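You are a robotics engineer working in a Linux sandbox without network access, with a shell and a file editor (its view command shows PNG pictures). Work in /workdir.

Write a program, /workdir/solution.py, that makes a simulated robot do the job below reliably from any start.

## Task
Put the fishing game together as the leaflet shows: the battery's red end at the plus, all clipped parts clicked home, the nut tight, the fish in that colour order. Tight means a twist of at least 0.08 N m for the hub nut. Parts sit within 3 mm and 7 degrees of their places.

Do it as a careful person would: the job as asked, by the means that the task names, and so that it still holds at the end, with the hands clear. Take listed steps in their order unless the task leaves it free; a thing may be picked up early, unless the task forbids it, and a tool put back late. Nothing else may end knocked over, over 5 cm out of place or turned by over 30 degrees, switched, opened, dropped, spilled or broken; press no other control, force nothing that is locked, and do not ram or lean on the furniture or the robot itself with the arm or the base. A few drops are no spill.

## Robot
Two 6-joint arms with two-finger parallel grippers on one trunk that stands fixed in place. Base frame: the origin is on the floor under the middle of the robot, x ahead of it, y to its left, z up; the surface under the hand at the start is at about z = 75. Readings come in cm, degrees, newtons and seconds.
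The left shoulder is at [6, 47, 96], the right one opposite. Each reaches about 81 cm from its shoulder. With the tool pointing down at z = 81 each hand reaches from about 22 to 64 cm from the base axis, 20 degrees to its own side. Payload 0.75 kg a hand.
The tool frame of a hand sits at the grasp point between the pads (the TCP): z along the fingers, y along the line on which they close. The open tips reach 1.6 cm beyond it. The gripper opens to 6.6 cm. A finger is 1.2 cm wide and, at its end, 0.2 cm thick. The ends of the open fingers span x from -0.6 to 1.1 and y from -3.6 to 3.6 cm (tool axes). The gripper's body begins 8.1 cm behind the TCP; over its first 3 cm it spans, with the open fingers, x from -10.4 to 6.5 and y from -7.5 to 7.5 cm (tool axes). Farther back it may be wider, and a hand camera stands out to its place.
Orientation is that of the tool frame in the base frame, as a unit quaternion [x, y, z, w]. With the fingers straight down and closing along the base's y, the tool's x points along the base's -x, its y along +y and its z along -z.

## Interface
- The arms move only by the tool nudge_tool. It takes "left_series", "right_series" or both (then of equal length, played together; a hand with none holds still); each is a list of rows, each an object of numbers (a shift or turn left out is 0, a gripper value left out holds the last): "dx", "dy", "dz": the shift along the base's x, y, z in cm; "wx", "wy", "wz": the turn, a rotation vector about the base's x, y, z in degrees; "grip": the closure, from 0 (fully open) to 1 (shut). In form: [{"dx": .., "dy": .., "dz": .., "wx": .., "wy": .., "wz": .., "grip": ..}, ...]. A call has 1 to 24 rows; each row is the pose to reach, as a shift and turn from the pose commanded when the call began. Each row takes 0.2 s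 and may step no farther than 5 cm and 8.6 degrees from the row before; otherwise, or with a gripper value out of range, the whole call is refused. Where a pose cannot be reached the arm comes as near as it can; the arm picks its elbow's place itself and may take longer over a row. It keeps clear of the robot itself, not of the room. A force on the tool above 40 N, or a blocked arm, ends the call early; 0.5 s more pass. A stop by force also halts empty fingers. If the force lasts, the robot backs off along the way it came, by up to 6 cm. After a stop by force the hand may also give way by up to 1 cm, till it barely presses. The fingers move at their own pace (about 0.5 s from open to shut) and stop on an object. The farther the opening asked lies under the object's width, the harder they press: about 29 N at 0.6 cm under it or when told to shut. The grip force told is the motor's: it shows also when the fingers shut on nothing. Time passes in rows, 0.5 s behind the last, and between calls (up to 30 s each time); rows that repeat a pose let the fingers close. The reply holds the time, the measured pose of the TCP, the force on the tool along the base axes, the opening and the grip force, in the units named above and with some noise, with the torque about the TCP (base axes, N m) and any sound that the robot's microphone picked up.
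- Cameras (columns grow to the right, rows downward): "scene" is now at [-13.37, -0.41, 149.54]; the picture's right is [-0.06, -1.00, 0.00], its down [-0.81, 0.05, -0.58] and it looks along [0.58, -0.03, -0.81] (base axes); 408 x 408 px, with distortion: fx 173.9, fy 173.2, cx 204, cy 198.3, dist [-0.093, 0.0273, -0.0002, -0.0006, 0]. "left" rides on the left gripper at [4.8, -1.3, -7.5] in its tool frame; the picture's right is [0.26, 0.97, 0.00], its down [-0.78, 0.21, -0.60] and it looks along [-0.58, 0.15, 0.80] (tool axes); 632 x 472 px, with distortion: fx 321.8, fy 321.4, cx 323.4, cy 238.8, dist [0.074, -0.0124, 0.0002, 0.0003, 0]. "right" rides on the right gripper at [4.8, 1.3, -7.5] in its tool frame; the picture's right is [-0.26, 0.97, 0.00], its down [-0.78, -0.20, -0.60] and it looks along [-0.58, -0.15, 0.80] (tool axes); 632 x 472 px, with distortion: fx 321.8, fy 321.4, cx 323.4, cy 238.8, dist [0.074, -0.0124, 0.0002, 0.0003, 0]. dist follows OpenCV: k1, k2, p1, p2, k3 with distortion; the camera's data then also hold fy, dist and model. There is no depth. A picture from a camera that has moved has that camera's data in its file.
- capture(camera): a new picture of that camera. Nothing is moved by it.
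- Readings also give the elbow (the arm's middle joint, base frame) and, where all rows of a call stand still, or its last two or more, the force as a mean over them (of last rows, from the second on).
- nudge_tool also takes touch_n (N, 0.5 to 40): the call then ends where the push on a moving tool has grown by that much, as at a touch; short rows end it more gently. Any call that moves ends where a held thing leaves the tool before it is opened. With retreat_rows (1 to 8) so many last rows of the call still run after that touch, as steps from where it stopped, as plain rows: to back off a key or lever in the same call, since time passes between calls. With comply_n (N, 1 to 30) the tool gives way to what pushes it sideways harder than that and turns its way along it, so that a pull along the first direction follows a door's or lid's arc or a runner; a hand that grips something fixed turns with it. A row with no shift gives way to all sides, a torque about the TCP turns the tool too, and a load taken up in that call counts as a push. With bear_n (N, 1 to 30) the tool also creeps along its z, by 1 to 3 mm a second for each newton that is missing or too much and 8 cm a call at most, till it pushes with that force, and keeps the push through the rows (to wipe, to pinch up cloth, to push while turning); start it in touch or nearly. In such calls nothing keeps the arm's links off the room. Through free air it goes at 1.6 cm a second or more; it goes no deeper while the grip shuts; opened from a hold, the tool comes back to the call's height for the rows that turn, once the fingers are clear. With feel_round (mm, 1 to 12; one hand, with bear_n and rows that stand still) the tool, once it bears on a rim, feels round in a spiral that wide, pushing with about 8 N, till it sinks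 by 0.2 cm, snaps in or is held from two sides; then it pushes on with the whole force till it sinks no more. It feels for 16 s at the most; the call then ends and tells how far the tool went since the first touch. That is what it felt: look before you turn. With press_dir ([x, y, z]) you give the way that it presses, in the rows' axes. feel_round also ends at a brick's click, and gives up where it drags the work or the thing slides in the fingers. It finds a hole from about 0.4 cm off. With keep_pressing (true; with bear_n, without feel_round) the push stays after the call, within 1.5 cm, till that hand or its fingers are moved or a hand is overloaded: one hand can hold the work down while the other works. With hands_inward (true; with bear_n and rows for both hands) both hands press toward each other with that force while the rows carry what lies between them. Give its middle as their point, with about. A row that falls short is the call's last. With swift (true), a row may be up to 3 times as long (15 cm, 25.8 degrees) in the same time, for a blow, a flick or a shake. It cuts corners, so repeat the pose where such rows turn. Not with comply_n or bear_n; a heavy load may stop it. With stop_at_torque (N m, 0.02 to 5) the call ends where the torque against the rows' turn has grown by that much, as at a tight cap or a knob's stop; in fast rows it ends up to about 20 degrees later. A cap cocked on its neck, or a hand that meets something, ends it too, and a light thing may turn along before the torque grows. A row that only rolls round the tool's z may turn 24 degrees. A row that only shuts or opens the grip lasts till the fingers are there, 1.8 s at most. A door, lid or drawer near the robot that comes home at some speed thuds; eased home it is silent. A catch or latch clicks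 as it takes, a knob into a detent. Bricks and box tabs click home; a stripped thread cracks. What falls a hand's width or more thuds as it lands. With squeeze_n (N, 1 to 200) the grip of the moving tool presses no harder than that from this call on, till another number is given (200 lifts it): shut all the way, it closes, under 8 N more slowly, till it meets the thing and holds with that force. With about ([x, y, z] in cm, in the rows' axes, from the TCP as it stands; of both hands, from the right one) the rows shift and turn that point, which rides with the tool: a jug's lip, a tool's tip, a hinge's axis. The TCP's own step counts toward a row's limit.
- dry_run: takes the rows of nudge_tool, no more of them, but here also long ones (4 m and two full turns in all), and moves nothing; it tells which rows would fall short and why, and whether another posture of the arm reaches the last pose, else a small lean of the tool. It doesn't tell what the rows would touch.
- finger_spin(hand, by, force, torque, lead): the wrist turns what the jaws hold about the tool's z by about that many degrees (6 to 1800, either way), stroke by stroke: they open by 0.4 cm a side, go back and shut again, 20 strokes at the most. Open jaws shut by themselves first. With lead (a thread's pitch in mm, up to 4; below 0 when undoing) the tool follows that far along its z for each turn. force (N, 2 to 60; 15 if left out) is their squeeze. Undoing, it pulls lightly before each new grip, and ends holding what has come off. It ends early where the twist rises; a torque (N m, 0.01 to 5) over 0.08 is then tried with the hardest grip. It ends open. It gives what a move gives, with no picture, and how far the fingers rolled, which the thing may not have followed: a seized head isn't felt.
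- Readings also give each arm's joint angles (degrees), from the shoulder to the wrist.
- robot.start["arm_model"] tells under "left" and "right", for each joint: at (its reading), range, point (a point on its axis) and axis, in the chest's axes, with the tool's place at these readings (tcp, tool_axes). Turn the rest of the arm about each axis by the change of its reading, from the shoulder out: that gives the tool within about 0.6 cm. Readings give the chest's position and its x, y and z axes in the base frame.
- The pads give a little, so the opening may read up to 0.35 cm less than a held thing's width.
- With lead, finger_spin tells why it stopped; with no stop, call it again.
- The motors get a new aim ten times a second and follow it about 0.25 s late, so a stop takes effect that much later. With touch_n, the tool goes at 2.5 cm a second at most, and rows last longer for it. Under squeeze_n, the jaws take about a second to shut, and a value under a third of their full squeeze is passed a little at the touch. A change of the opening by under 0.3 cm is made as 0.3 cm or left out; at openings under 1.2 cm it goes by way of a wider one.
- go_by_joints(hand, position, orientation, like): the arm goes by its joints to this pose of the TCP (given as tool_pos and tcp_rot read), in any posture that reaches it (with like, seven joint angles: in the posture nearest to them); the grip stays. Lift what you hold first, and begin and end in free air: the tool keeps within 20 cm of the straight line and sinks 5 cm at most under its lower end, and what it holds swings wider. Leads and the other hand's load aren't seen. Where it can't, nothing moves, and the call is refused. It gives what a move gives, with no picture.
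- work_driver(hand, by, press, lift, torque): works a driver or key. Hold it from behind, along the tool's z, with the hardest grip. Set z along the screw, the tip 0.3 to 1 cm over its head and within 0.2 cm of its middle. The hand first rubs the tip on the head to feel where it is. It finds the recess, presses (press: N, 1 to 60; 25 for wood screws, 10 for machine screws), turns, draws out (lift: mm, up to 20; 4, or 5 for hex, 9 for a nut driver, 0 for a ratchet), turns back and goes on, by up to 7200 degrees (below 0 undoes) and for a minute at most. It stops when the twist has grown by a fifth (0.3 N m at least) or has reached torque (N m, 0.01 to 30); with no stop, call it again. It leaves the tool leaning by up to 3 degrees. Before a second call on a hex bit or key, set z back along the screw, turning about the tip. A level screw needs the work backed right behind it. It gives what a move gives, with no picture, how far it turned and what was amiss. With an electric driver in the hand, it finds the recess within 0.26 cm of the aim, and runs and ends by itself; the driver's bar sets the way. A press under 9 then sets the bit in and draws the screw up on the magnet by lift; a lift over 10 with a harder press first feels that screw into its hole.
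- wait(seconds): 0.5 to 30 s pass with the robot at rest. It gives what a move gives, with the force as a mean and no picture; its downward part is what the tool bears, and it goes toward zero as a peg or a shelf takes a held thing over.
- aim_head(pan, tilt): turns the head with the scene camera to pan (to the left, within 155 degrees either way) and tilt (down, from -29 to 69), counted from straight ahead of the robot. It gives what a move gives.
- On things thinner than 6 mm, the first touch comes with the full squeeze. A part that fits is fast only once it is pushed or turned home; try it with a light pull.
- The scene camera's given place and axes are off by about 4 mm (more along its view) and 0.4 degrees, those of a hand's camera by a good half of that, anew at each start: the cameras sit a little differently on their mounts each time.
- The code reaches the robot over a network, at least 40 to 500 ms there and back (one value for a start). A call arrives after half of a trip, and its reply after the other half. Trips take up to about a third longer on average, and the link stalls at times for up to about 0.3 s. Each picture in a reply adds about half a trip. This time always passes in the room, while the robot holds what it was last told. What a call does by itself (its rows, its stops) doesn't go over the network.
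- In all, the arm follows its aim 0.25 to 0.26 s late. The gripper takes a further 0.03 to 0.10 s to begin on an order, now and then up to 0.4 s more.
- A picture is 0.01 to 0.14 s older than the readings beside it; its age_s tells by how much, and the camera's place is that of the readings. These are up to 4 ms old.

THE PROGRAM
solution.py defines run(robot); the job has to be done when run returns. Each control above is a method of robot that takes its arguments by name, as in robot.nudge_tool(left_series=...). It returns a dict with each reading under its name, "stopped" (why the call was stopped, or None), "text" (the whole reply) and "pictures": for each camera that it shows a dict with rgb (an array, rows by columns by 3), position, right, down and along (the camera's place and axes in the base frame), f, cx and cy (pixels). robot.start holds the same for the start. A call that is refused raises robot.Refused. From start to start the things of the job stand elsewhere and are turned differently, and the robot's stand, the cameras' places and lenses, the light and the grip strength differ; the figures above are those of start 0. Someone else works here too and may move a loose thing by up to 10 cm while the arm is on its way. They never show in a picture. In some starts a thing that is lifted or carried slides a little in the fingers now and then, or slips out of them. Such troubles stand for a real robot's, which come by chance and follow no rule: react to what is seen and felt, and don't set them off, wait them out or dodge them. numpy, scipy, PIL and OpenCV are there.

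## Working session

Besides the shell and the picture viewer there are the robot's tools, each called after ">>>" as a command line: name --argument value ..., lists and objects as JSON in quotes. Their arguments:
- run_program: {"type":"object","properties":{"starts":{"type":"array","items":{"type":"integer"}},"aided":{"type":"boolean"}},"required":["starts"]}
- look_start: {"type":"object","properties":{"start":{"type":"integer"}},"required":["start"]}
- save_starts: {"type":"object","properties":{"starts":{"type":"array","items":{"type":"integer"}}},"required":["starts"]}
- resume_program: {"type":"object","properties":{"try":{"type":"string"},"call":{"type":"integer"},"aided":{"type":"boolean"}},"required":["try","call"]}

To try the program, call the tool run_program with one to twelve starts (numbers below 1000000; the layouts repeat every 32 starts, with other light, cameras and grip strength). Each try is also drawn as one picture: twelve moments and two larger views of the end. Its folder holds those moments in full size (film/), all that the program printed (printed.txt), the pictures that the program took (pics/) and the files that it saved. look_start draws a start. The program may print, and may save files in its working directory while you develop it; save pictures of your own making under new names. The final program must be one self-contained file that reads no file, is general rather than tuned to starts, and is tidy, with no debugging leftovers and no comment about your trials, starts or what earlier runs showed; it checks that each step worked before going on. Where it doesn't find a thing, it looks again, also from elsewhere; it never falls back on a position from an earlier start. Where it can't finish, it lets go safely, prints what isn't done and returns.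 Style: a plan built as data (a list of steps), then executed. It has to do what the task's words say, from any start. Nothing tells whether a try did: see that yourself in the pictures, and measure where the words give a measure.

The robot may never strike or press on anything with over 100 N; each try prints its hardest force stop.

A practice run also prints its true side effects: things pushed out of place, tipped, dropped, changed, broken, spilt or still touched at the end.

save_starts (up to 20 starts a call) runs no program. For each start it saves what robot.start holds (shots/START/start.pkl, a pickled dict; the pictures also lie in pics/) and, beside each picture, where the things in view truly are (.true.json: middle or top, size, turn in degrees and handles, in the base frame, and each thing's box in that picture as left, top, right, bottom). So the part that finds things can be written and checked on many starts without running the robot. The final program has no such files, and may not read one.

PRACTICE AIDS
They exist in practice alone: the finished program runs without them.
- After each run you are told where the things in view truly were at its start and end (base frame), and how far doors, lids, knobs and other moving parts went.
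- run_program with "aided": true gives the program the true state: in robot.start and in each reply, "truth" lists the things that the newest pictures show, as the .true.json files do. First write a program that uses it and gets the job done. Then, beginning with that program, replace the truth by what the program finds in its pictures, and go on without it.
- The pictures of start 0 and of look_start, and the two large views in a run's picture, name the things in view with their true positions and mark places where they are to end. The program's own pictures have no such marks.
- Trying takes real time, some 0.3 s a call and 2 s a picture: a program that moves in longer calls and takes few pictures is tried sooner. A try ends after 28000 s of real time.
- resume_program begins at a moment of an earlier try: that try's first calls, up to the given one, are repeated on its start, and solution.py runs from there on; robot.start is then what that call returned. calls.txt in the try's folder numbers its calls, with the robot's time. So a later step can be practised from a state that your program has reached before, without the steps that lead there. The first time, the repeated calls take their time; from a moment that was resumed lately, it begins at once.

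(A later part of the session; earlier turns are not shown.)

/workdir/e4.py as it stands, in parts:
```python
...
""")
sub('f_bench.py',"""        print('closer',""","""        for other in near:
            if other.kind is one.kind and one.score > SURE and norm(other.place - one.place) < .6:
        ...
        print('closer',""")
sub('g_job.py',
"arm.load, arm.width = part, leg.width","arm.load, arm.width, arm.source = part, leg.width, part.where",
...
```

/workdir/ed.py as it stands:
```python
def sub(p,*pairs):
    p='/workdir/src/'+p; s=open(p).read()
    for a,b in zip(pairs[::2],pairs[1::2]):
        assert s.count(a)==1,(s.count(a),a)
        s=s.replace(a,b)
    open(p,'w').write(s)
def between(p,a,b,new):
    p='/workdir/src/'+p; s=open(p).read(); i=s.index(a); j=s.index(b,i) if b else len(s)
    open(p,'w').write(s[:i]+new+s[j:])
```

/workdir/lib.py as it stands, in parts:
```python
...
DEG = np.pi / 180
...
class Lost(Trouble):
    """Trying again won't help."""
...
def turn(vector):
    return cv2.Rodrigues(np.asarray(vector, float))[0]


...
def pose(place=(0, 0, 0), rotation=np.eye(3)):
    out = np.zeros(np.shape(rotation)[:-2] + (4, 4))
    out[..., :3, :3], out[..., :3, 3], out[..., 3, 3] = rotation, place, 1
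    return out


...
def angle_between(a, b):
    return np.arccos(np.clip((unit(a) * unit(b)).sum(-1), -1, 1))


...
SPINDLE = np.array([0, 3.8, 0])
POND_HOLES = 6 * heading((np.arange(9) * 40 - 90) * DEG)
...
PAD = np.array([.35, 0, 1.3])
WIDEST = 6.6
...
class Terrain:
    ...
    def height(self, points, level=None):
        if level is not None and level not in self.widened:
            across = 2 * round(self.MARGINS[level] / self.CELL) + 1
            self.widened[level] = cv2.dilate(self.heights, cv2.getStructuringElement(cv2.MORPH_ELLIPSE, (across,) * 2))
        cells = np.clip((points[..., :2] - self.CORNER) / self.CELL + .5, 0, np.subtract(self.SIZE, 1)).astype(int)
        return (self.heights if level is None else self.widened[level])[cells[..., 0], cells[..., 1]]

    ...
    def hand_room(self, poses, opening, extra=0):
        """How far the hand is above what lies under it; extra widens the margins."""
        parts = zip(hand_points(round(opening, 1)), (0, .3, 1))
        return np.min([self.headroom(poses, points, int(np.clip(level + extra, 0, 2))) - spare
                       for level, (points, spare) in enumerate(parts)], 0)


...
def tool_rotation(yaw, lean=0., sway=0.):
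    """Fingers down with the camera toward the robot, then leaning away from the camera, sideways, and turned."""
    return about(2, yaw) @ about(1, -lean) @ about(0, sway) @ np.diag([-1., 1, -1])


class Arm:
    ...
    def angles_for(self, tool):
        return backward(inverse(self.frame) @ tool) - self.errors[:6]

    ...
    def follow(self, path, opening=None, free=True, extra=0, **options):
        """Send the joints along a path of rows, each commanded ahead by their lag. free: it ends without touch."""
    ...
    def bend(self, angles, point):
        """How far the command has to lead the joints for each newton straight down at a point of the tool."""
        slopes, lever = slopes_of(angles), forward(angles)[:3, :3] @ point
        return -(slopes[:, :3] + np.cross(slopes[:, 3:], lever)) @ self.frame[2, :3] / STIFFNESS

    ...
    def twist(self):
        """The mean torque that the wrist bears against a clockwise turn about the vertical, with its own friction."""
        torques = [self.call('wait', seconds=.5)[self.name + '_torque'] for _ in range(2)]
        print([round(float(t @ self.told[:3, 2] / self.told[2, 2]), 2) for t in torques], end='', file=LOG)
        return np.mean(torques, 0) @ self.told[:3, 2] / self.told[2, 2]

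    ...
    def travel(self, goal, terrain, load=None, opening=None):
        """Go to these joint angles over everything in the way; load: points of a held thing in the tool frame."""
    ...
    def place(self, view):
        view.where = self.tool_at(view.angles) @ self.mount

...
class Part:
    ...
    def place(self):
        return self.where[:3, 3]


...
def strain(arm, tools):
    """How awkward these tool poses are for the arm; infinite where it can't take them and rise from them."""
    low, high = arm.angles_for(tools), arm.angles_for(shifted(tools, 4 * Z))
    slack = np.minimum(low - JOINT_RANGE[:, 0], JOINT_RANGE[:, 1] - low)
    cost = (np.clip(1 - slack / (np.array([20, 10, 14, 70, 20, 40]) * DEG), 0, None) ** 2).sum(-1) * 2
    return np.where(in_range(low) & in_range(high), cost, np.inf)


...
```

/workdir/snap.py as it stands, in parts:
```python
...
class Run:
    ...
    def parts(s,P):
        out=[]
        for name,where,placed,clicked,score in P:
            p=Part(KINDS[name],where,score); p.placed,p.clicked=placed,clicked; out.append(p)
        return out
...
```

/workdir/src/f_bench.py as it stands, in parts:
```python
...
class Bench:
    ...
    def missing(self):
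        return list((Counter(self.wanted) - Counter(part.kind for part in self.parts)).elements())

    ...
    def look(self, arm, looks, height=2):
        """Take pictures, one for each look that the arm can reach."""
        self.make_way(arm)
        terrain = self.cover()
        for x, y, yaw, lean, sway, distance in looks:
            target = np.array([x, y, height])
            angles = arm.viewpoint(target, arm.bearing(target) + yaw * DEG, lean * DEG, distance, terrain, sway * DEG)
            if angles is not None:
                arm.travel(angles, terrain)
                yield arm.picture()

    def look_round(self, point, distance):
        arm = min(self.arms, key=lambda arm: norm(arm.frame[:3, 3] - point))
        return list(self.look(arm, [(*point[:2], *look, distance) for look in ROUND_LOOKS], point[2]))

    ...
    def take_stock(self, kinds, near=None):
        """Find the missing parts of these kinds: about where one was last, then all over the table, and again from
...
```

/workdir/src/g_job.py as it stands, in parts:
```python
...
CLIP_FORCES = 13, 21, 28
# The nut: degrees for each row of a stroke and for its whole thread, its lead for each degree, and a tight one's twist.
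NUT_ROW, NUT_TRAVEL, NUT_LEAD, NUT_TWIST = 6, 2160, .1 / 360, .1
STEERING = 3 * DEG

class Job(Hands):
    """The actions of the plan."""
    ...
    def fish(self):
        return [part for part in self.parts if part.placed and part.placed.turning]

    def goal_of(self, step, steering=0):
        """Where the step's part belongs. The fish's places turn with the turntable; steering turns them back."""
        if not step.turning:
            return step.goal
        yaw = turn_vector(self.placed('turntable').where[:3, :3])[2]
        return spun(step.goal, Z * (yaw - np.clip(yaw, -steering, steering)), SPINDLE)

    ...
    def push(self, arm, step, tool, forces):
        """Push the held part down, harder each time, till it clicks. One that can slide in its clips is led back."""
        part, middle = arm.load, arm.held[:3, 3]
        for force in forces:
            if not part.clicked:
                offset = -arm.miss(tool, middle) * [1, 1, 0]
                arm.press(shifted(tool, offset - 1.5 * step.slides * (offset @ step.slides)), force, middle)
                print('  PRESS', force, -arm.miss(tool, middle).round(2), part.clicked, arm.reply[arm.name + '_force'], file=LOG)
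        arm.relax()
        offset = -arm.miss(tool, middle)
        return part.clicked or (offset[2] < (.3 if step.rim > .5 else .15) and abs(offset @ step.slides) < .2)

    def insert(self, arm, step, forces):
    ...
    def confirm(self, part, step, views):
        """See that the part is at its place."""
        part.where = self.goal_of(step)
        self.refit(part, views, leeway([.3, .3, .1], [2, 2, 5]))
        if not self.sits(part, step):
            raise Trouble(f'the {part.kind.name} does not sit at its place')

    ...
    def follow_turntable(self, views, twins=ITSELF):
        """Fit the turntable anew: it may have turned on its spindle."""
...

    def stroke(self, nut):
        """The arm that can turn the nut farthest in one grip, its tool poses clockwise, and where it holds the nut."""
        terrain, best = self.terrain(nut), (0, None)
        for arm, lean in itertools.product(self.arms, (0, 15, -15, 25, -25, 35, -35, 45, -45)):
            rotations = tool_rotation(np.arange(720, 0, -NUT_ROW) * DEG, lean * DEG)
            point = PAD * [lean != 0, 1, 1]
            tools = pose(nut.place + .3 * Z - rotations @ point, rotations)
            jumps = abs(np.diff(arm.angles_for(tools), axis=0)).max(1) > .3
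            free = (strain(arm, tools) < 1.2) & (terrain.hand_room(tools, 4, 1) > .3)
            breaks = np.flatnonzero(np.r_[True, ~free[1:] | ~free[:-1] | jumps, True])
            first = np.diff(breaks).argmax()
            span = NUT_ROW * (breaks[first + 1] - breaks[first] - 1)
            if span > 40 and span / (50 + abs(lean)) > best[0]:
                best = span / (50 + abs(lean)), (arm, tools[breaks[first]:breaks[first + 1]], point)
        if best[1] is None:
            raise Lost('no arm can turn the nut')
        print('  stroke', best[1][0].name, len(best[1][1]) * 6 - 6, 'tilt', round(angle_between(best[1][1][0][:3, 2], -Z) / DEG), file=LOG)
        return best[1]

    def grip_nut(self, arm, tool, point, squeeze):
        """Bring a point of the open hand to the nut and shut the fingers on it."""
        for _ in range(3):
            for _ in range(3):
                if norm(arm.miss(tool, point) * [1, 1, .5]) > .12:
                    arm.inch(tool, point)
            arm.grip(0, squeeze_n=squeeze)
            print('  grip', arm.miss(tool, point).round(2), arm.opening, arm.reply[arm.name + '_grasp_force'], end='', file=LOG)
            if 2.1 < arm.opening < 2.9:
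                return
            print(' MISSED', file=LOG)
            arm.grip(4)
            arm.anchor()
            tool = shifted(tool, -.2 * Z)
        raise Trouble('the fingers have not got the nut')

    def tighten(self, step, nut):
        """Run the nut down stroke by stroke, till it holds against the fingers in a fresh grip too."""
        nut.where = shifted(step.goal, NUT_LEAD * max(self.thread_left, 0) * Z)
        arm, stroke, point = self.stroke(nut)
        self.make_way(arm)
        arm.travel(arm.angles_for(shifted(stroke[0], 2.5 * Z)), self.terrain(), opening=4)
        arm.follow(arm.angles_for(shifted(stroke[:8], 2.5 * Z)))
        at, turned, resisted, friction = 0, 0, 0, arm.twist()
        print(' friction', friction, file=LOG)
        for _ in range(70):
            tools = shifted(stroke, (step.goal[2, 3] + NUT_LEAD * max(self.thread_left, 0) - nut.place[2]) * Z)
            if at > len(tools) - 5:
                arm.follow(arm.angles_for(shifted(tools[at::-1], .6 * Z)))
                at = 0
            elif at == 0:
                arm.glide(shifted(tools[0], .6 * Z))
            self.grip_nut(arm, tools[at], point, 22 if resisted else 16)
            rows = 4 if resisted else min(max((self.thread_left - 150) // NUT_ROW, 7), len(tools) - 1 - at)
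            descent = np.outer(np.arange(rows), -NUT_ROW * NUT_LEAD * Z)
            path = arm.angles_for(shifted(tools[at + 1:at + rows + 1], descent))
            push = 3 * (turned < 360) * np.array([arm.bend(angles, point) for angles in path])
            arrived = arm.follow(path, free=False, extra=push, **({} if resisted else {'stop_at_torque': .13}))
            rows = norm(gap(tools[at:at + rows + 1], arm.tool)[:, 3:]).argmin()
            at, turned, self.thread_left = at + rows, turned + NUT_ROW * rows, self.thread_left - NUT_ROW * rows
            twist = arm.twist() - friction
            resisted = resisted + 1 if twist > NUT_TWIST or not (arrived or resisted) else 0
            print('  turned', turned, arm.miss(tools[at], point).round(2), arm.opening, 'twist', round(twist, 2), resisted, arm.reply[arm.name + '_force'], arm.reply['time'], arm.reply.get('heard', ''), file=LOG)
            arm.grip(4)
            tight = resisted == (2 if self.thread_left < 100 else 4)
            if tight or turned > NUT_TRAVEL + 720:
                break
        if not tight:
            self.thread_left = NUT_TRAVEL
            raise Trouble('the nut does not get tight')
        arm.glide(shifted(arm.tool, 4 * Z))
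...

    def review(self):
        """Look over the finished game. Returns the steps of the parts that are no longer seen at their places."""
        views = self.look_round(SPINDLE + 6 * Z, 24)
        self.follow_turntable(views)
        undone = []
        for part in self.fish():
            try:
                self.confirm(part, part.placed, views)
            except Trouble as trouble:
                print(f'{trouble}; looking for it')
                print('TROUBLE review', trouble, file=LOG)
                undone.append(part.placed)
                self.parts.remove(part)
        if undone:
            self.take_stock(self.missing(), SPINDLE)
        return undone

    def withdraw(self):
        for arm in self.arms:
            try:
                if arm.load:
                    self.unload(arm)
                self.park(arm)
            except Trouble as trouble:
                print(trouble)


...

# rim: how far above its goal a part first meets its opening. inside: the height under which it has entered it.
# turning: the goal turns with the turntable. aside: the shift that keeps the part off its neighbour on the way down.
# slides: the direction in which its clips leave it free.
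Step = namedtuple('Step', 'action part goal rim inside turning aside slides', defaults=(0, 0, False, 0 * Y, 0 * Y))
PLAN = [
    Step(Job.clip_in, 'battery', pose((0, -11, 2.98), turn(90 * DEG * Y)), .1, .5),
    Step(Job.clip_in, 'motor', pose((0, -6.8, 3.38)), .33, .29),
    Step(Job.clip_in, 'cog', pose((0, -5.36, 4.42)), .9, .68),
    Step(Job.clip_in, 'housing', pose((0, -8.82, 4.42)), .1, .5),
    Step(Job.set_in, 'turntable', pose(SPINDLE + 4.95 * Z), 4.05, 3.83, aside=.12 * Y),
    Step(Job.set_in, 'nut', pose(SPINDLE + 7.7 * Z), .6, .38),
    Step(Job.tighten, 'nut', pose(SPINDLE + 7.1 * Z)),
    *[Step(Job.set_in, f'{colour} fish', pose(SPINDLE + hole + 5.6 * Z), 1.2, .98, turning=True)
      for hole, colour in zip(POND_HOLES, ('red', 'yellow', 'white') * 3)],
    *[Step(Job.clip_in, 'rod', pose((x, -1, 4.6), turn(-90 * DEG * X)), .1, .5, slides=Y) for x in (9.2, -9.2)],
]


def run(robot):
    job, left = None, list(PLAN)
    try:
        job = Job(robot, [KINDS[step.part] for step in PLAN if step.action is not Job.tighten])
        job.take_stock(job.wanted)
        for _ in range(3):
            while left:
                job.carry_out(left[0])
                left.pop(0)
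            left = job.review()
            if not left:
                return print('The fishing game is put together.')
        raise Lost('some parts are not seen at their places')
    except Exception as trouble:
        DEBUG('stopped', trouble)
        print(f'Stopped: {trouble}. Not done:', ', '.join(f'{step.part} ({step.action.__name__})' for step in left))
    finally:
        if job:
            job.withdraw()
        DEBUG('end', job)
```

```bash
cd /workdir && python3 - <<'EOF'
from ed import *
g='g_job.py'
between(g,"    def stroke(self, nut):","    def grip_nut(",'''    def stroke(self, nut):
        """The arm that can turn the nut farthest in one grip, its tool poses clockwise, and where it holds the nut.
        A nearly straight arm is shunned: it does not keep its height."""
        terrain, best = self.terrain(nut), (0, None)
        for arm, lean in itertools.product(self.arms, (0, 15, -15, 25, -25, 35, -35, 45, -45)):
            rotations = tool_rotation(np.arange(720, 0, -NUT_ROW) * DEG, lean * DEG)
            point = PAD * [lean != 0, 1, 1]
            tools = pose(nut.place + .3 * Z - rotations @ point, rotations)
            angles = arm.angles_for(tools)
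            jumps = abs(np.diff(angles, axis=0)).max(1) > .3
            free = (strain(arm, tools) < 1.2) & (terrain.hand_room(tools, 4, 1) > .3)
            breaks = np.flatnonzero(np.r_[True, ~free[1:] | ~free[:-1] | jumps, True])
            rows = max(map(np.arange, breaks, breaks[1:]), key=len)
            worth = len(rows) / (50 + abs(lean)) * np.interp(np.median(angles[rows, 2]) / DEG, (35, 44), (.1, 1))
            if len(rows) > SHORT_STROKE and worth > best[0]:
                best = worth, (arm, tools[rows], point)
        if best[1] is None:
            raise Lost('no arm can turn the nut')
        print('  stroke', best[1][0].name, len(best[1][1]) * 6 - 6, 'tilt', round(angle_between(best[1][1][0][:3, 2], -Z) / DEG), file=LOG)
        return best[1]

''')
sub(g,'''        """Run the nut down stroke by stroke, till it holds against the fingers in a fresh grip too."""''',
'''        """Run the nut down stroke by stroke, till it holds against the fingers in a fresh grip too. The hand bears
        on it all the while, or it would lift the light game."""''',
'''            if at > len(tools) - 5:
''','''            if at + SHORT_STROKE >= len(tools):
''',
'''            self.grip_nut(arm, tools[at], point, 22 if resisted else 16)
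            rows = 4 if resisted else min(max((self.thread_left - 150) // NUT_ROW, 7), len(tools) - 1 - at)
''','''            free_rows = 0 if resisted else (self.thread_left - 150) // NUT_ROW
            self.grip_nut(arm, tools[at], point, 16 if free_rows > 0 else 22)
            rows = min(max(free_rows, SHORT_STROKE), len(tools) - 1 - at)
''',
'''            push = 3 * (turned < 360) * np.array([arm.bend(angles, point) for angles in path])
            arrived = arm.follow(path, free=False, extra=push, **({} if resisted else {'stop_at_torque': .13}))
''','''            push = NUT_PUSH * np.array([arm.bend(angles, point) for angles in path])
            arrived = arm.follow(path, free=False, extra=push, stop_at_torque=1.3 * NUT_TWIST)
''',
'''            twist = arm.twist() - friction
            resisted = resisted + 1 if twist > NUT_TWIST or not (arrived or resisted) else 0
''','''            twist = arm.twist() - friction
            resisted = resisted + 1 if twist > NUT_TWIST or not arrived else 0
''',
'''# The nut: degrees for each row of a stroke and for its whole thread, its lead for each degree, and a tight one's twist.
NUT_ROW, NUT_TRAVEL, NUT_LEAD, NUT_TWIST = 6, 2160, .1 / 360, .1
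''','''# The nut: degrees for each row of a stroke and for its whole thread, its lead for each degree, a tight one's twist,
# the push on it while it turns, and the rows of a stroke near the thread's end.
NUT_ROW, NUT_TRAVEL, NUT_LEAD, NUT_TWIST, NUT_PUSH, SHORT_STROKE = 6, 2160, .1 / 360, .1, 4, 7
''',
'''        return part.clicked or (offset[2] < (.3 if step.rim > .5 else .15) and abs(offset @ step.slides) < .2)
''','''        return part.clicked or (offset[2] < step.down and abs(offset @ step.slides) < .2)
''')
between(g,"    def review(self):","    def withdraw(",'''    def shown(self, part, views):
        """Whether these views show a part that was fitted at its place."""
        try:
            self.confirm(part, part.placed, views)
        except Trouble:
            return False
        return True

    def review(self):
        """Look over the finished game. Returns the steps of the parts that are no longer seen at their places."""
        views = self.look_round(SPINDLE + 6 * Z, 24)
        self.follow_turntable(views)
        gone = [part for part in self.fish() if not self.shown(part, views)
                and not self.shown(part, self.look_round(self.goal_of(part.placed)[:3, 3], 19))]
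        for part in gone:
            print(f'a {part.kind.name} is not at its place; looking for it')
            print('TROUBLE review', part.kind.name, file=LOG)
            self.parts.remove(part)
        if gone:
            self.take_stock(self.missing(), SPINDLE)
        return [part.placed for part in gone]

''')
between(g,"# rim: how far above","def run(robot):",'''# rim: how far above its goal a part first meets its opening. inside: the height under which it has entered it.
# down: the height under which it may be let go. turning: the goal turns with the turntable. aside: the shift that
# keeps the part off its neighbour on the way down. slides: the direction in which its clips leave it free.
Step = namedtuple('Step', 'action part goal rim inside down turning aside slides',
                  defaults=(0, 0, .15, False, 0 * Y, 0 * Y))
PLAN = [
    Step(Job.clip_in, 'battery', pose((0, -11, 2.98), turn(90 * DEG * Y)), .1, .5),
    Step(Job.clip_in, 'motor', pose((0, -6.8, 3.38)), .33, .29),
    Step(Job.clip_in, 'cog', pose((0, -5.36, 4.42)), .9, .68, .3),
    Step(Job.clip_in, 'housing', pose((0, -8.82, 4.42)), .1, .5),
    Step(Job.set_in, 'turntable', pose(SPINDLE + 4.95 * Z), 4.05, 3.83, .3, aside=.12 * Y),
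    Step(Job.set_in, 'nut', pose(SPINDLE + 7.7 * Z), .6, .38, .3),
    Step(Job.tighten, 'nut', pose(SPINDLE + 7.1 * Z)),
    *[Step(Job.set_in, f'{colour} fish', pose(SPINDLE + hole + 5.6 * Z), 1.2, .98, .5, turning=True)
      for hole, colour in zip(POND_HOLES, ('red', 'yellow', 'white') * 3)],
    *[Step(Job.clip_in, 'rod', pose((x, -1, 4.6), turn(-90 * DEG * X)), .1, .5, slides=Y) for x in (9.2, -9.2)],
]


''')
sub('f_bench.py',"                arm.travel(angles, terrain)\n","                arm.travel(angles, terrain, opening=WIDEST)\n")
EOF
python3 build.py; cat wrapper.py; cat build.py
```

```text
import sys; sys.path.insert(0,'/workdir')
from dev_run import run
"""build.py : lib.py (with the development lines) and final.py (without them)"""
import glob,re,ast
s=''.join(open(f).read() for f in sorted(glob.glob('/workdir/src/*.py'))).rstrip()+'\n'
open('/workdir/lib.py','w').write(s)
L=[l for l in s.splitlines() if not re.match(r'\s*(print\(.*file=LOG\)|DEBUG\(.*\))$',l)]
f='\n'.join(L)+'\n'
assert 'LOG' not in f and 'DEBUG' not in f
tree=ast.parse(f); open('/workdir/final.py','w').write(f)
for i,l in enumerate(L):
    if len(l)>120: print('long',i+1,l)
loads={n.id for n in ast.walk(tree) if isinstance(n,ast.Name) and isinstance(n.ctx,ast.Load)}|{n.attr for n in ast.walk(tree) if isinstance(n,ast.Attribute) and isinstance(n.ctx,ast.Load)}
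for n in ast.walk(tree):
    names=[n.name] if isinstance(n,(ast.FunctionDef,ast.ClassDef)) else [n.id] if isinstance(n,ast.Name) and isinstance(n.ctx,ast.Store) else [n.attr] if isinstance(n,ast.Attribute) and isinstance(n.ctx,ast.Store) else []
    for x in names:
        if x not in loads and x not in('_','__init__','run'): print('unused',x,n.lineno)
    if isinstance(n,ast.FunctionDef):
        own={m.id for m in ast.walk(n) if isinstance(m,ast.Name) and isinstance(m.ctx,ast.Load)}
        for x in [m.id for m in ast.walk(n) if isinstance(m,ast.Name) and isinstance(m.ctx,ast.Store)]+[a.arg for a in n.args.args]:
            if x not in own and x not in('_','self'): print('unused in',n.name,x)
```

```bash
cd /workdir && cat src/e_parts.py src/ef_finding.py
```

```text
# ---------------------------------------------------------------- the parts, and how they can be held

Grips = namedtuple('Grips', 'tools widths costs')


def grips(*families):
    """Tool poses in a part's frame. A family: points between the pads (best first), closing line, width, leans."""
    found = []
    for points, closing, width, leans in families:
        for (rank, point), lean, sign in itertools.product(enumerate(points), leans, (1, -1)):
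            approach = turn(closing * lean * DEG) @ -(X if closing[2] else Z)
            rotation = np.c_[np.cross(sign * closing, approach), sign * closing, approach]
            found.append((pose(point - rotation @ PAD, rotation), width, .4 * rank))
    return Grips(*map(np.array, zip(*found)))


# How a part is spotted: its paints, the first being that of the patch which gives it away; how far along its z that
# patch lies, and its radius; the tilts (in degrees) at which it lies; how far it may lean; how many guesses to keep
# for each of these; and changes of pose that leave its bulk much the same.
Marks = namedtuple('Marks', 'paints middle radius lies leans guesses twins')


def turns_about(axis, degrees, point=np.zeros(3)):
    rotations = about(axis, np.array(degrees) * DEG)
    return pose(point - rotations @ point, rotations)


ITSELF, END_FOR_END = turns_about(1, [0]), turns_about(1, [0, 180])
UPRIGHT, LYING = 0 * Y, 90 * Y


class Kind:
    """A sort of part. fold: how many turns about its z leave it alike, 0 for a round part; rests: the tilts at which
    it can be set down."""

    def __init__(self, name, shape, fold, rests, marks, grips):
        self.name, self.shape, self.fold, self.marks, self.grips = name, shape, fold, marks, grips
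        self.round, self.mark = not fold, marks.middle * Z
        self.span = norm(shape.corners - self.mark).max()
        self.turns = turns_about(2, [0] if fold else np.arange(0, 360, 7.5))
        self.rests = [self.resting(turn(tilt * DEG)) for tilt in rests]
        self.points = shape.points[::len(shape.points) // 150 + 1]

    def resting(self, rotation):
        """Its pose on level ground, where the first two of its solids bear it."""
        return pose(-Z * min((solid.corners @ rotation[2]).min() for solid in self.shape.solids[:2]), rotation)

    def plain(self, where):
        """Of the poses that look the same, a round part's with its y level, another's that is turned least."""
        axis = where[:3, 2]
        if self.fold:
            alike = where @ turns_about(2, range(0, 360, 360 // self.fold))
            return alike[alike[:, 0, 0].argmax()]
        if abs(axis[2]) > .995:
            return where
        level = unit(np.cross(Z, axis))
        return pose(where[:3, 3], np.c_[np.cross(level, axis), level, axis])

    def unlikeness(self, poses, other):
        """The angle by which poses differ from another."""
        return angle_between(poses[..., :3, 2], other[:3, 2]) if self.round else norm(gap(poses, other)[..., 3:])


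ANY_LEAN, HALF_LEANS, SIDE_LEANS = range(-180, 180, 10), range(0, 181, 10), range(40, 141, 10)
KINDS = {kind.name: kind for kind in [
    Kind('battery', BATTERY, 0, [LYING], Marks((RED, BLACK), 1.65, .8, [LYING], 40, 1, ITSELF),
         grips(([0 * Z], Y, 1.4, SIDE_LEANS))),
    Kind('motor', MOTOR, 1, [UPRIGHT, LYING, -LYING],
         Marks((STEEL, CREAM), -.45, 1.4, [UPRIGHT, 162 * X], 180, 2, turns_about(1, [0, 90, 180, 270], -.455 * Z)),
         grips(([(0, .5, -.3), (0, .9, -.1)], X, 2.2, ANY_LEAN), ([(0, 0, -.55), (0, 0, -.3)], Y, 4, ANY_LEAN))),
    Kind('cog', COG, 0, [UPRIGHT, LYING], Marks((ORANGE,), -.15, 1, [UPRIGHT, 86 * Y], 180, 1, END_FOR_END),
         grips(([-.2 * Z, -.05 * Z, .1 * Z, -.4 * Z], Y, 2.4, HALF_LEANS), ([0 * Z], Z, 1.2, [0]))),
    Kind('housing', HOUSING, 1, [UPRIGHT, 90 * X],
         Marks((GREEN, LIME), 0, 3, [UPRIGHT, 180 * X, 90 * X], 45, 3, turns_about(2, [0, 180])),
         grips(([(0, 0, .1), (0, 0, .5), (0, 1.4, .2), (0, -1.4, .2)], X, 5.9, ANY_LEAN))),
    Kind('turntable', TURNTABLE, 9, [UPRIGHT],
         Marks((TEAL,), -.6, 7, [UPRIGHT], 25, 1, turns_about(2, range(0, 40, 8))),
         grips(*[([.8 * Z], heading(a * DEG), 3.2, range(0, 51, 10)) for a in range(0, 360, 15)])),
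    Kind('nut', NUT, 0, [UPRIGHT, LYING], Marks((WHITE,), .1, 1.2, [UPRIGHT, 86 * Y], 180, 1, END_FOR_END),
         grips(([.2 * Z, .4 * Z], Y, 2.6, HALF_LEANS), ([0 * Z], Z, 1.4, [0]))),
    *[Kind(f'{name} fish', fish_shape(paint), 0, [UPRIGHT, LYING],
           Marks((paint,), .3, 1.3, [UPRIGHT, 86 * Y], 180, 1, END_FOR_END),
           grips(([.6 * Z, 1.1 * Z], Y, 2.6, HALF_LEANS), ([.04 * Z], Z, 3.5, [0])))
      for name, paint in (('red', RED), ('yellow', YELLOW), ('white', WHITE))],
    Kind('rod', ROD, 0, [LYING],
         Marks((ORANGE,), -5.5, 1.2, [LYING], 20, 1, shifted(np.eye(4), np.outer([-1, 0, 1], Z))),
         grips(([-5.35 * Z], Y, 1.2, SIDE_LEANS))),
]}


class Part:
    """One part: where it is, how well the pictures agreed with that, and the step that has put it in place."""

    def __init__(self, kind, where, score):
        self.kind, self.where, self.score = kind, where, score
        self.placed, self.clicked = None, False

    @property
    def body(self):
        return self.kind.shape, self.where

    @property
    def place(self):
        return self.where[:3, 3]


# ---------------------------------------------------------------- choosing arm, grip and way

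Leg = namedtuple('Leg', 'arm grip tool width stop')
REGRIP_COST, TIP_ROOM = 4, .12


def opened(width, play):
    return min(width + 2 * play, WIDEST)


def way_out(tool):
    """Upward, as nearly as the pads allow."""
    return unit(Z - tool[:3, 1] * tool[2, 1])


def strain(arm, tools):
    """How awkward these tool poses are for the arm; infinite where it can't take them and rise from them."""
    low, high = arm.angles_for(tools), arm.angles_for(shifted(tools, 4 * Z))
    slack = np.minimum(low - JOINT_RANGE[:, 0], JOINT_RANGE[:, 1] - low)
    cost = (np.clip(1 - slack / (np.array([20, 10, 14, 70, 20, 40]) * DEG), 0, None) ** 2).sum(-1) * 2
    return np.where(in_range(low) & in_range(high), cost, np.inf)


def holds(arms, kind, grips, where, terrain, play, least=TIP_ROOM):
    """For each arm and grip: the cost of holding a part at this pose, and the tool pose that costs least."""
    tools = kind.plain(where) @ kind.turns[:, None] @ grips.tools
    tilt, sway = angle_between(tools[..., :3, 2], -Z), abs(tools[..., 2, 1])
    costs = np.full((len(arms), *tilt.shape), np.inf)
    chosen = (tilt < 75 * DEG) & (sway < .7)
    for cost, arm in zip(costs, arms):
        cost[chosen] = strain(arm, tools[chosen])
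    costs += (tilt / (30 * DEG)) ** 2 + (sway / .4) ** 2 + grips.costs
    for width in np.unique(grips.widths):
        chosen = np.isfinite(costs).any(0) & (grips.widths == width)
        bare, fair, ample = (terrain.hand_room(tools[chosen], opened(width, play), extra) for extra in (-1, 0, 1))
        costs[:, chosen] += np.where(bare < least, np.inf, (ample < TIP_ROOM) * 1.5 + (fair < TIP_ROOM) * 6)
    best = costs.argmin(1)
    return costs.min(1).ravel(), tools[best, np.arange(best.shape[1])].reshape(-1, 4, 4)


def stopovers(kind, terrain, count=10):
    """Poses in which a part can be set down on level places of the table, the board and the base, spread far apart."""
    spots = np.stack(np.meshgrid(np.arange(-13, 12.), np.arange(-43, 44.), [0]), -1).reshape(-1, 3)
    spots[:, 2] = terrain.height(spots)
    spots = spots[abs(spots[:, 2:] - [0, BOARD_TOP, BASE_TOP]).min(1) < .08]
    footprint = np.r_[kind.points, kind.shape.inner, kind.shape.scatter(.3, .8)]
    for rest in kind.rests:
        for attitude in turns_about(2, range(0, 360, 360 if kind.round and rest[2, 2] > .99 else 30)) @ rest:
            heights = terrain.height(spots[:, None] + carry(attitude, footprint), 0)
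            free = spots[(abs(heights - spots[:, 2:]) < .08).all(1)]
            apart = np.full(len(free), 7.)
            for _ in range(count):
                if len(free) and apart.max() > 3:
                    spot = free[np.argmax(apart - .01 * norm(free - [-5.5, -3, BASE_TOP]))]
                    apart = np.minimum(apart, norm(free - spot))
                    yield shifted(attitude, spot)


def choose_leg(arms, part, goal, terrain, failed=()):
    """How to take the part next, and where to set it down if it can't go to its goal in one grip; None if there is no
    way. Grips like those that have failed count for worse."""
    kind = part.kind
    taking, tools = holds(arms, kind, kind.grips, part.where, terrain, .4)
    for grip in failed:
        taking += np.tile(1.5 * (norm(gap(kind.grips.tools, grip)[:, 3:]) < 25 * DEG), len(arms))
    direct = onward = 1.5 * holds(arms, kind, kind.grips, goal, terrain, .25)[0]
    if (taking + direct).min() > taking.min() + direct.min() + REGRIP_COST or np.isinf(taking + direct).all():
        stops = list(stopovers(kind, terrain))
        halting = np.array([holds(arms, kind, kind.grips, stop, terrain, .4)[0] for stop in stops] + [direct + np.inf])
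        for _ in range(3):
            by_stop = halting + (halting + onward).min(1)[:, None] + REGRIP_COST
            onward = np.minimum(direct, by_stop.min(0))
    best = (taking + onward).argmin()
    if np.isinf(taking[best] + onward[best]):
        return None
    arm, grip = divmod(best, len(kind.grips.widths))
    stop = stops[by_stop[:, best].argmin()] if onward[best] < direct[best] else None
    print('leg', kind.name, arms[arm].name, 'cost', round(taking[best], 1), round(onward[best], 1), 'tilt', round(angle_between(tools[best][:3, 2], -Z) / DEG), None if stop is None else (stop[:3, 3].round(1), stop[:3, 2].round(1)), file=LOG)
    return Leg(arms[arm], kind.grips.tools[grip], tools[best], kind.grips.widths[grip], stop)


# ---------------------------------------------------------------- finding the parts

SURE = .45
FLOOR = Shape(BOARD.solids[:2] + BASE.solids, spacing=5)
BARE = Terrain([(FLOOR, np.eye(4))])


def votes(views, low, high, cell, paints):
    """For each cell of a box and each paint: how well the views, the near and steep ones most, show it there."""
    cells = np.stack(np.meshgrid(*[np.arange(a, b, cell) for a, b in zip(low, high)], indexing='ij'), -1)
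    flat = cells.reshape(-1, 3)
    total, weight = np.zeros((len(flat), len(paints)), np.float32), np.full((len(flat), 1), .25, np.float32)
    for view in views:
        pixels, sight = view.project(flat), view.where[:3, 3] - flat
        seen = np.flatnonzero(view.shows(pixels) & (norm(sight) < 45))
        column, row = (pixels[seen] + .5).astype(int).T
        share = (np.minimum(25 / norm(sight[seen]), 1.2) ** 2 * unit(sight[seen])[:, 2].clip(0))[:, None]
        features = view.features(view.image[row, column])[:, None]
        total[seen] += share * likeness(features, list(paints)) * unlike_wood(features)
        weight[seen] += share
    return cells, (total / weight).reshape(*cells.shape[:3], -1)


def patches(cells, vote, radius):
    """The places where a vote stands out in a circle of about this radius, the clearest first."""
    size = radius / (cells[1, 0, 0, 0] - cells[0, 0, 0, 0])
    inner, outer = (gaussian_filter(vote, (k * size, k * size, 1.2), mode='nearest') for k in (.5, 1.5))
    relief = inner - outer
    peaks = (relief == maximum_filter(relief, (2 * int(size) + 1, 2 * int(size) + 1, 99))) & (relief > .07)
    return cells[peaks][np.argsort(-relief[peaks])]


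def best_views(views, point, count):
    """Near views that show the point, from directions that differ."""
    views = [view for view in views if view.shows(view.project(point + .8 * np.r_[np.eye(3), -np.eye(3)])).all()]
    sights = np.array([view.where[:3, 3] - point for view in views]).reshape(-1, 3)
    merits, chosen = unit(sights)[:, 2].clip(0, .75) / norm(sights) ** 2, []
    while len(chosen) < min(count, len(views)):
        chosen.append(merits.argmax())
        merits *= np.minimum(angle_between(sights, sights[chosen[-1]]) / (35 * DEG), 1) ** 2 - 1e-6
    return [views[k] for k in chosen]


def guesses(kind, spot, views, ground):
    """Poses in which the part fills the room that has its colours and no more, for each way in which it can lie or
    lean. It lies no lower than on the bare board and no higher than on the ground with all that stands there."""
    marks, rng = kind.marks, np.random.default_rng(0)
    cell, reach = max(.2, kind.span / 40), np.array([kind.span + 2, kind.span + 2, 4.5])
    grid = np.pad(votes(views, spot - reach, spot + reach, cell, marks.paints)[1].max(-1), 1)
    inner, shell = kind.shape.inner, kind.shape.scatter(.1, .6)
    strides = .4 + .12 * kind.shape.size * (kind.span > 5)

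    def rises(poses):
        return [-terrain.headroom(poses, kind.points, None) for terrain in (BARE, ground)]

    def filling(poses, points):
        index = ((carry(poses, points) - spot + reach) / cell + 1.5).astype(int).clip(0, np.subtract(grid.shape, 1))
        return grid[index[..., 0], index[..., 1], index[..., 2]].mean(-1)

    def search(attitudes, count, axes):
        poses = pose(spot + rng.normal(size=(len(attitudes), 3)) * [.3, .3, 1] - attitudes @ kind.mark, attitudes)
        for scale, spare in ((1, 3), (.7, 2), (.5, 1), (.3, 1), (.15, 1), (0, 1)):
            poses = shifted(poses, np.clip(0, *rises(poses))[:, None] * Z)
            merits = filling(poses, inner) - .7 * filling(poses, shell)
            poses, kept = poses[np.argsort(-merits)], []
            while len(poses) and len(kept) < count * spare:
                kept.append(poses[0])
                poses = poses[kind.unlikeness(poses, poses[0]) > 35 * DEG]
            twists = rng.normal(size=(50, 6)) * scale * (np.arange(50) > 0)[:, None]
            marked = np.array(kept)[:, None] @ shifted(np.eye(4), kind.mark + twists[:, :3] * strides)
            turns = Rotation.from_rotvec(twists[:, 3:] * axes * min(.3, .5 / kind.span)).as_matrix()
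            poses = (pose(marked[..., :3, 3], turns @ marked[..., :3, :3]) @ pose(-kind.mark)).reshape(-1, 4, 4)
        return [(merits.max(), where) for where in kept]

    yaws = about(2, np.arange(0, 360, 3) * DEG)
    found = [guess for tilt in marks.lies for guess in search(yaws @ turn(tilt * DEG), marks.guesses, Z)]
    attitudes = Rotation.random(6000, 0).as_matrix()
    leaning = abs(angle_between(attitudes[:, :, 2], Z) - norm(marks.lies[0]) * DEG) < marks.leans * DEG
    found += search(attitudes[leaning][:400 * marks.guesses], 2 * marks.guesses, 1)
    least = max(.6 * max(merit for merit, _ in found), .12)
    for where in [where @ twin for merit, where in found if merit > least for twin in marks.twins]:
        lowest, highest = rises(where)
        for rise in np.linspace(lowest, highest, min(int((highest - lowest) / .5 + 1.5), 4)):
            yield shifted(where, rise * Z)


def fill(shape, where, views, others=()):
    """How well the pixels on which the shape should show have its paints."""
    total = count = 0
    for view in views:
        pixels = view.project(carry(where, shape.inner))
        pixels = pixels[view.shows(pixels)]
        rays, eye = view.rays(pixels), view.where[:3, 3]
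        depth, paint, _ = cast([(shape, where)], eye, rays)
        shown = (paint >= 0) & (depth < cast(others, eye, rays)[0])
        if shown.any():
            features = view.features(view.colours(pixels[shown]))
            total += likeness(features, paint[shown]) @ unlike_wood(features)
            count += shown.sum()
    return total / (count + 5)


def sighting(kind, starts, views, others):
    """The best fit from these first guesses, and from poses about it if it leaves a doubt. Its score also tells how
    well the colours agree, and that the part does not reach into what it lies on."""
    spread, rng = leeway([.4, .4, .15], np.array([8, 8, 12]) * min(1, 3 / kind.span)), np.random.default_rng(0)

    def merit(fit):
        return fit.score / (1 + 10 * FLOOR.contains(carry(fit.where, kind.points), -.25).mean())

    fits, score, reaches = [], 0, (7, 4) if kind.span < 5 else (16, 8, 4)
    for _ in range(3):
        rough = sorted((fit_pose(kind.shape, where, views, spread, reaches, most=80) for where in starts), key=merit)
        fits += [fit_pose(kind.shape, fit.where, views, spread, (5, 3, 3), others) for fit in rough[-3:]]
        best, before = max(fits, key=merit), score
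        score = merit(best) * fill(kind.shape, best.where, views, others)
        if not max(.12, before + .02) < score < SURE + .05:
            break
        twists = rng.normal(size=(16, 6)) * np.repeat([.1, min(.4, .8 / kind.span)], 3)
        starts = [best.where @ twin @ twisted(twist) for twist, twin in zip(twists, itertools.cycle(kind.marks.twins))]
    return Part(kind, kind.plain(best.where), score * min(.5 + len(views) / 6, 1))


def overlap(a, b):
    """Whether two parts take up the same room. One that is in place has openings for others."""
    def within(one, other):
        return other.kind.shape.contains(carry(inverse(other.where) @ one.where, one.kind.shape.inner)).mean()
    return max(within(a, b), within(b, a)) > (.4 if a.placed or b.placed else .12)


def on_table(places, margin=0):
    return (places[..., 0] > TABLE_EDGE - margin) & ~CLUTTER.contains(places, -margin)


def pick(sightings, wanted, known, least):
    """The best sightings, no more of a kind than wanted and none in the room of another."""
    found, wanted = [], list(wanted)
    for one in sorted(sightings, key=lambda one: -one.score):
        if one.score > least and one.kind in wanted and not any(overlap(one, other) for other in known + found):
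            wanted.remove(one.kind)
            found.append(one)
    return found


def sightings(wanted, views, low, high, fixed, known):
    """Where these kinds of parts may be in a box of the work frame. known: the other parts."""
    kinds = sorted(dict.fromkeys(wanted), key=lambda kind: -kind.span)
    paints = sorted({kind.marks.paints[0] for kind in kinds})
    cells, vote = votes(views, low, high, .5, paints)
    ground, seen = Terrain(fixed + [part.body for part in known]), []
    vote *= ((cells[..., 2] > BARE.height(cells)) & (cells[..., 2] < ground.height(cells, 2) + 3.5))[..., None]
    for kind in kinds:
        spots = patches(cells, vote[..., paints.index(kind.marks.paints[0])], kind.marks.radius)
        tried = 0
        for spot in spots[on_table(spots, .5)]:
            sure = pick(seen, wanted, known, SURE)
            if tried == 10 or [one.kind for one in sure].count(kind) == wanted.count(kind):
                break
            seeing = best_views(views, spot, 6)
            taken = any(one.kind.shape.contains(carry(inverse(one.where), spot[None]), .3) for one in known + sure
                        if one.kind.marks.paints[0] in (*kind.marks.paints, WHITE, STEEL))
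            starts = [] if taken or not seeing else list(guesses(kind, spot, seeing, ground))
            if starts:
                seen.append(sighting(kind, starts, seeing[:4], fixed + [one.body for one in known + sure]))
                tried += 1
    return [one for one in seen if on_table(one.place)]
```

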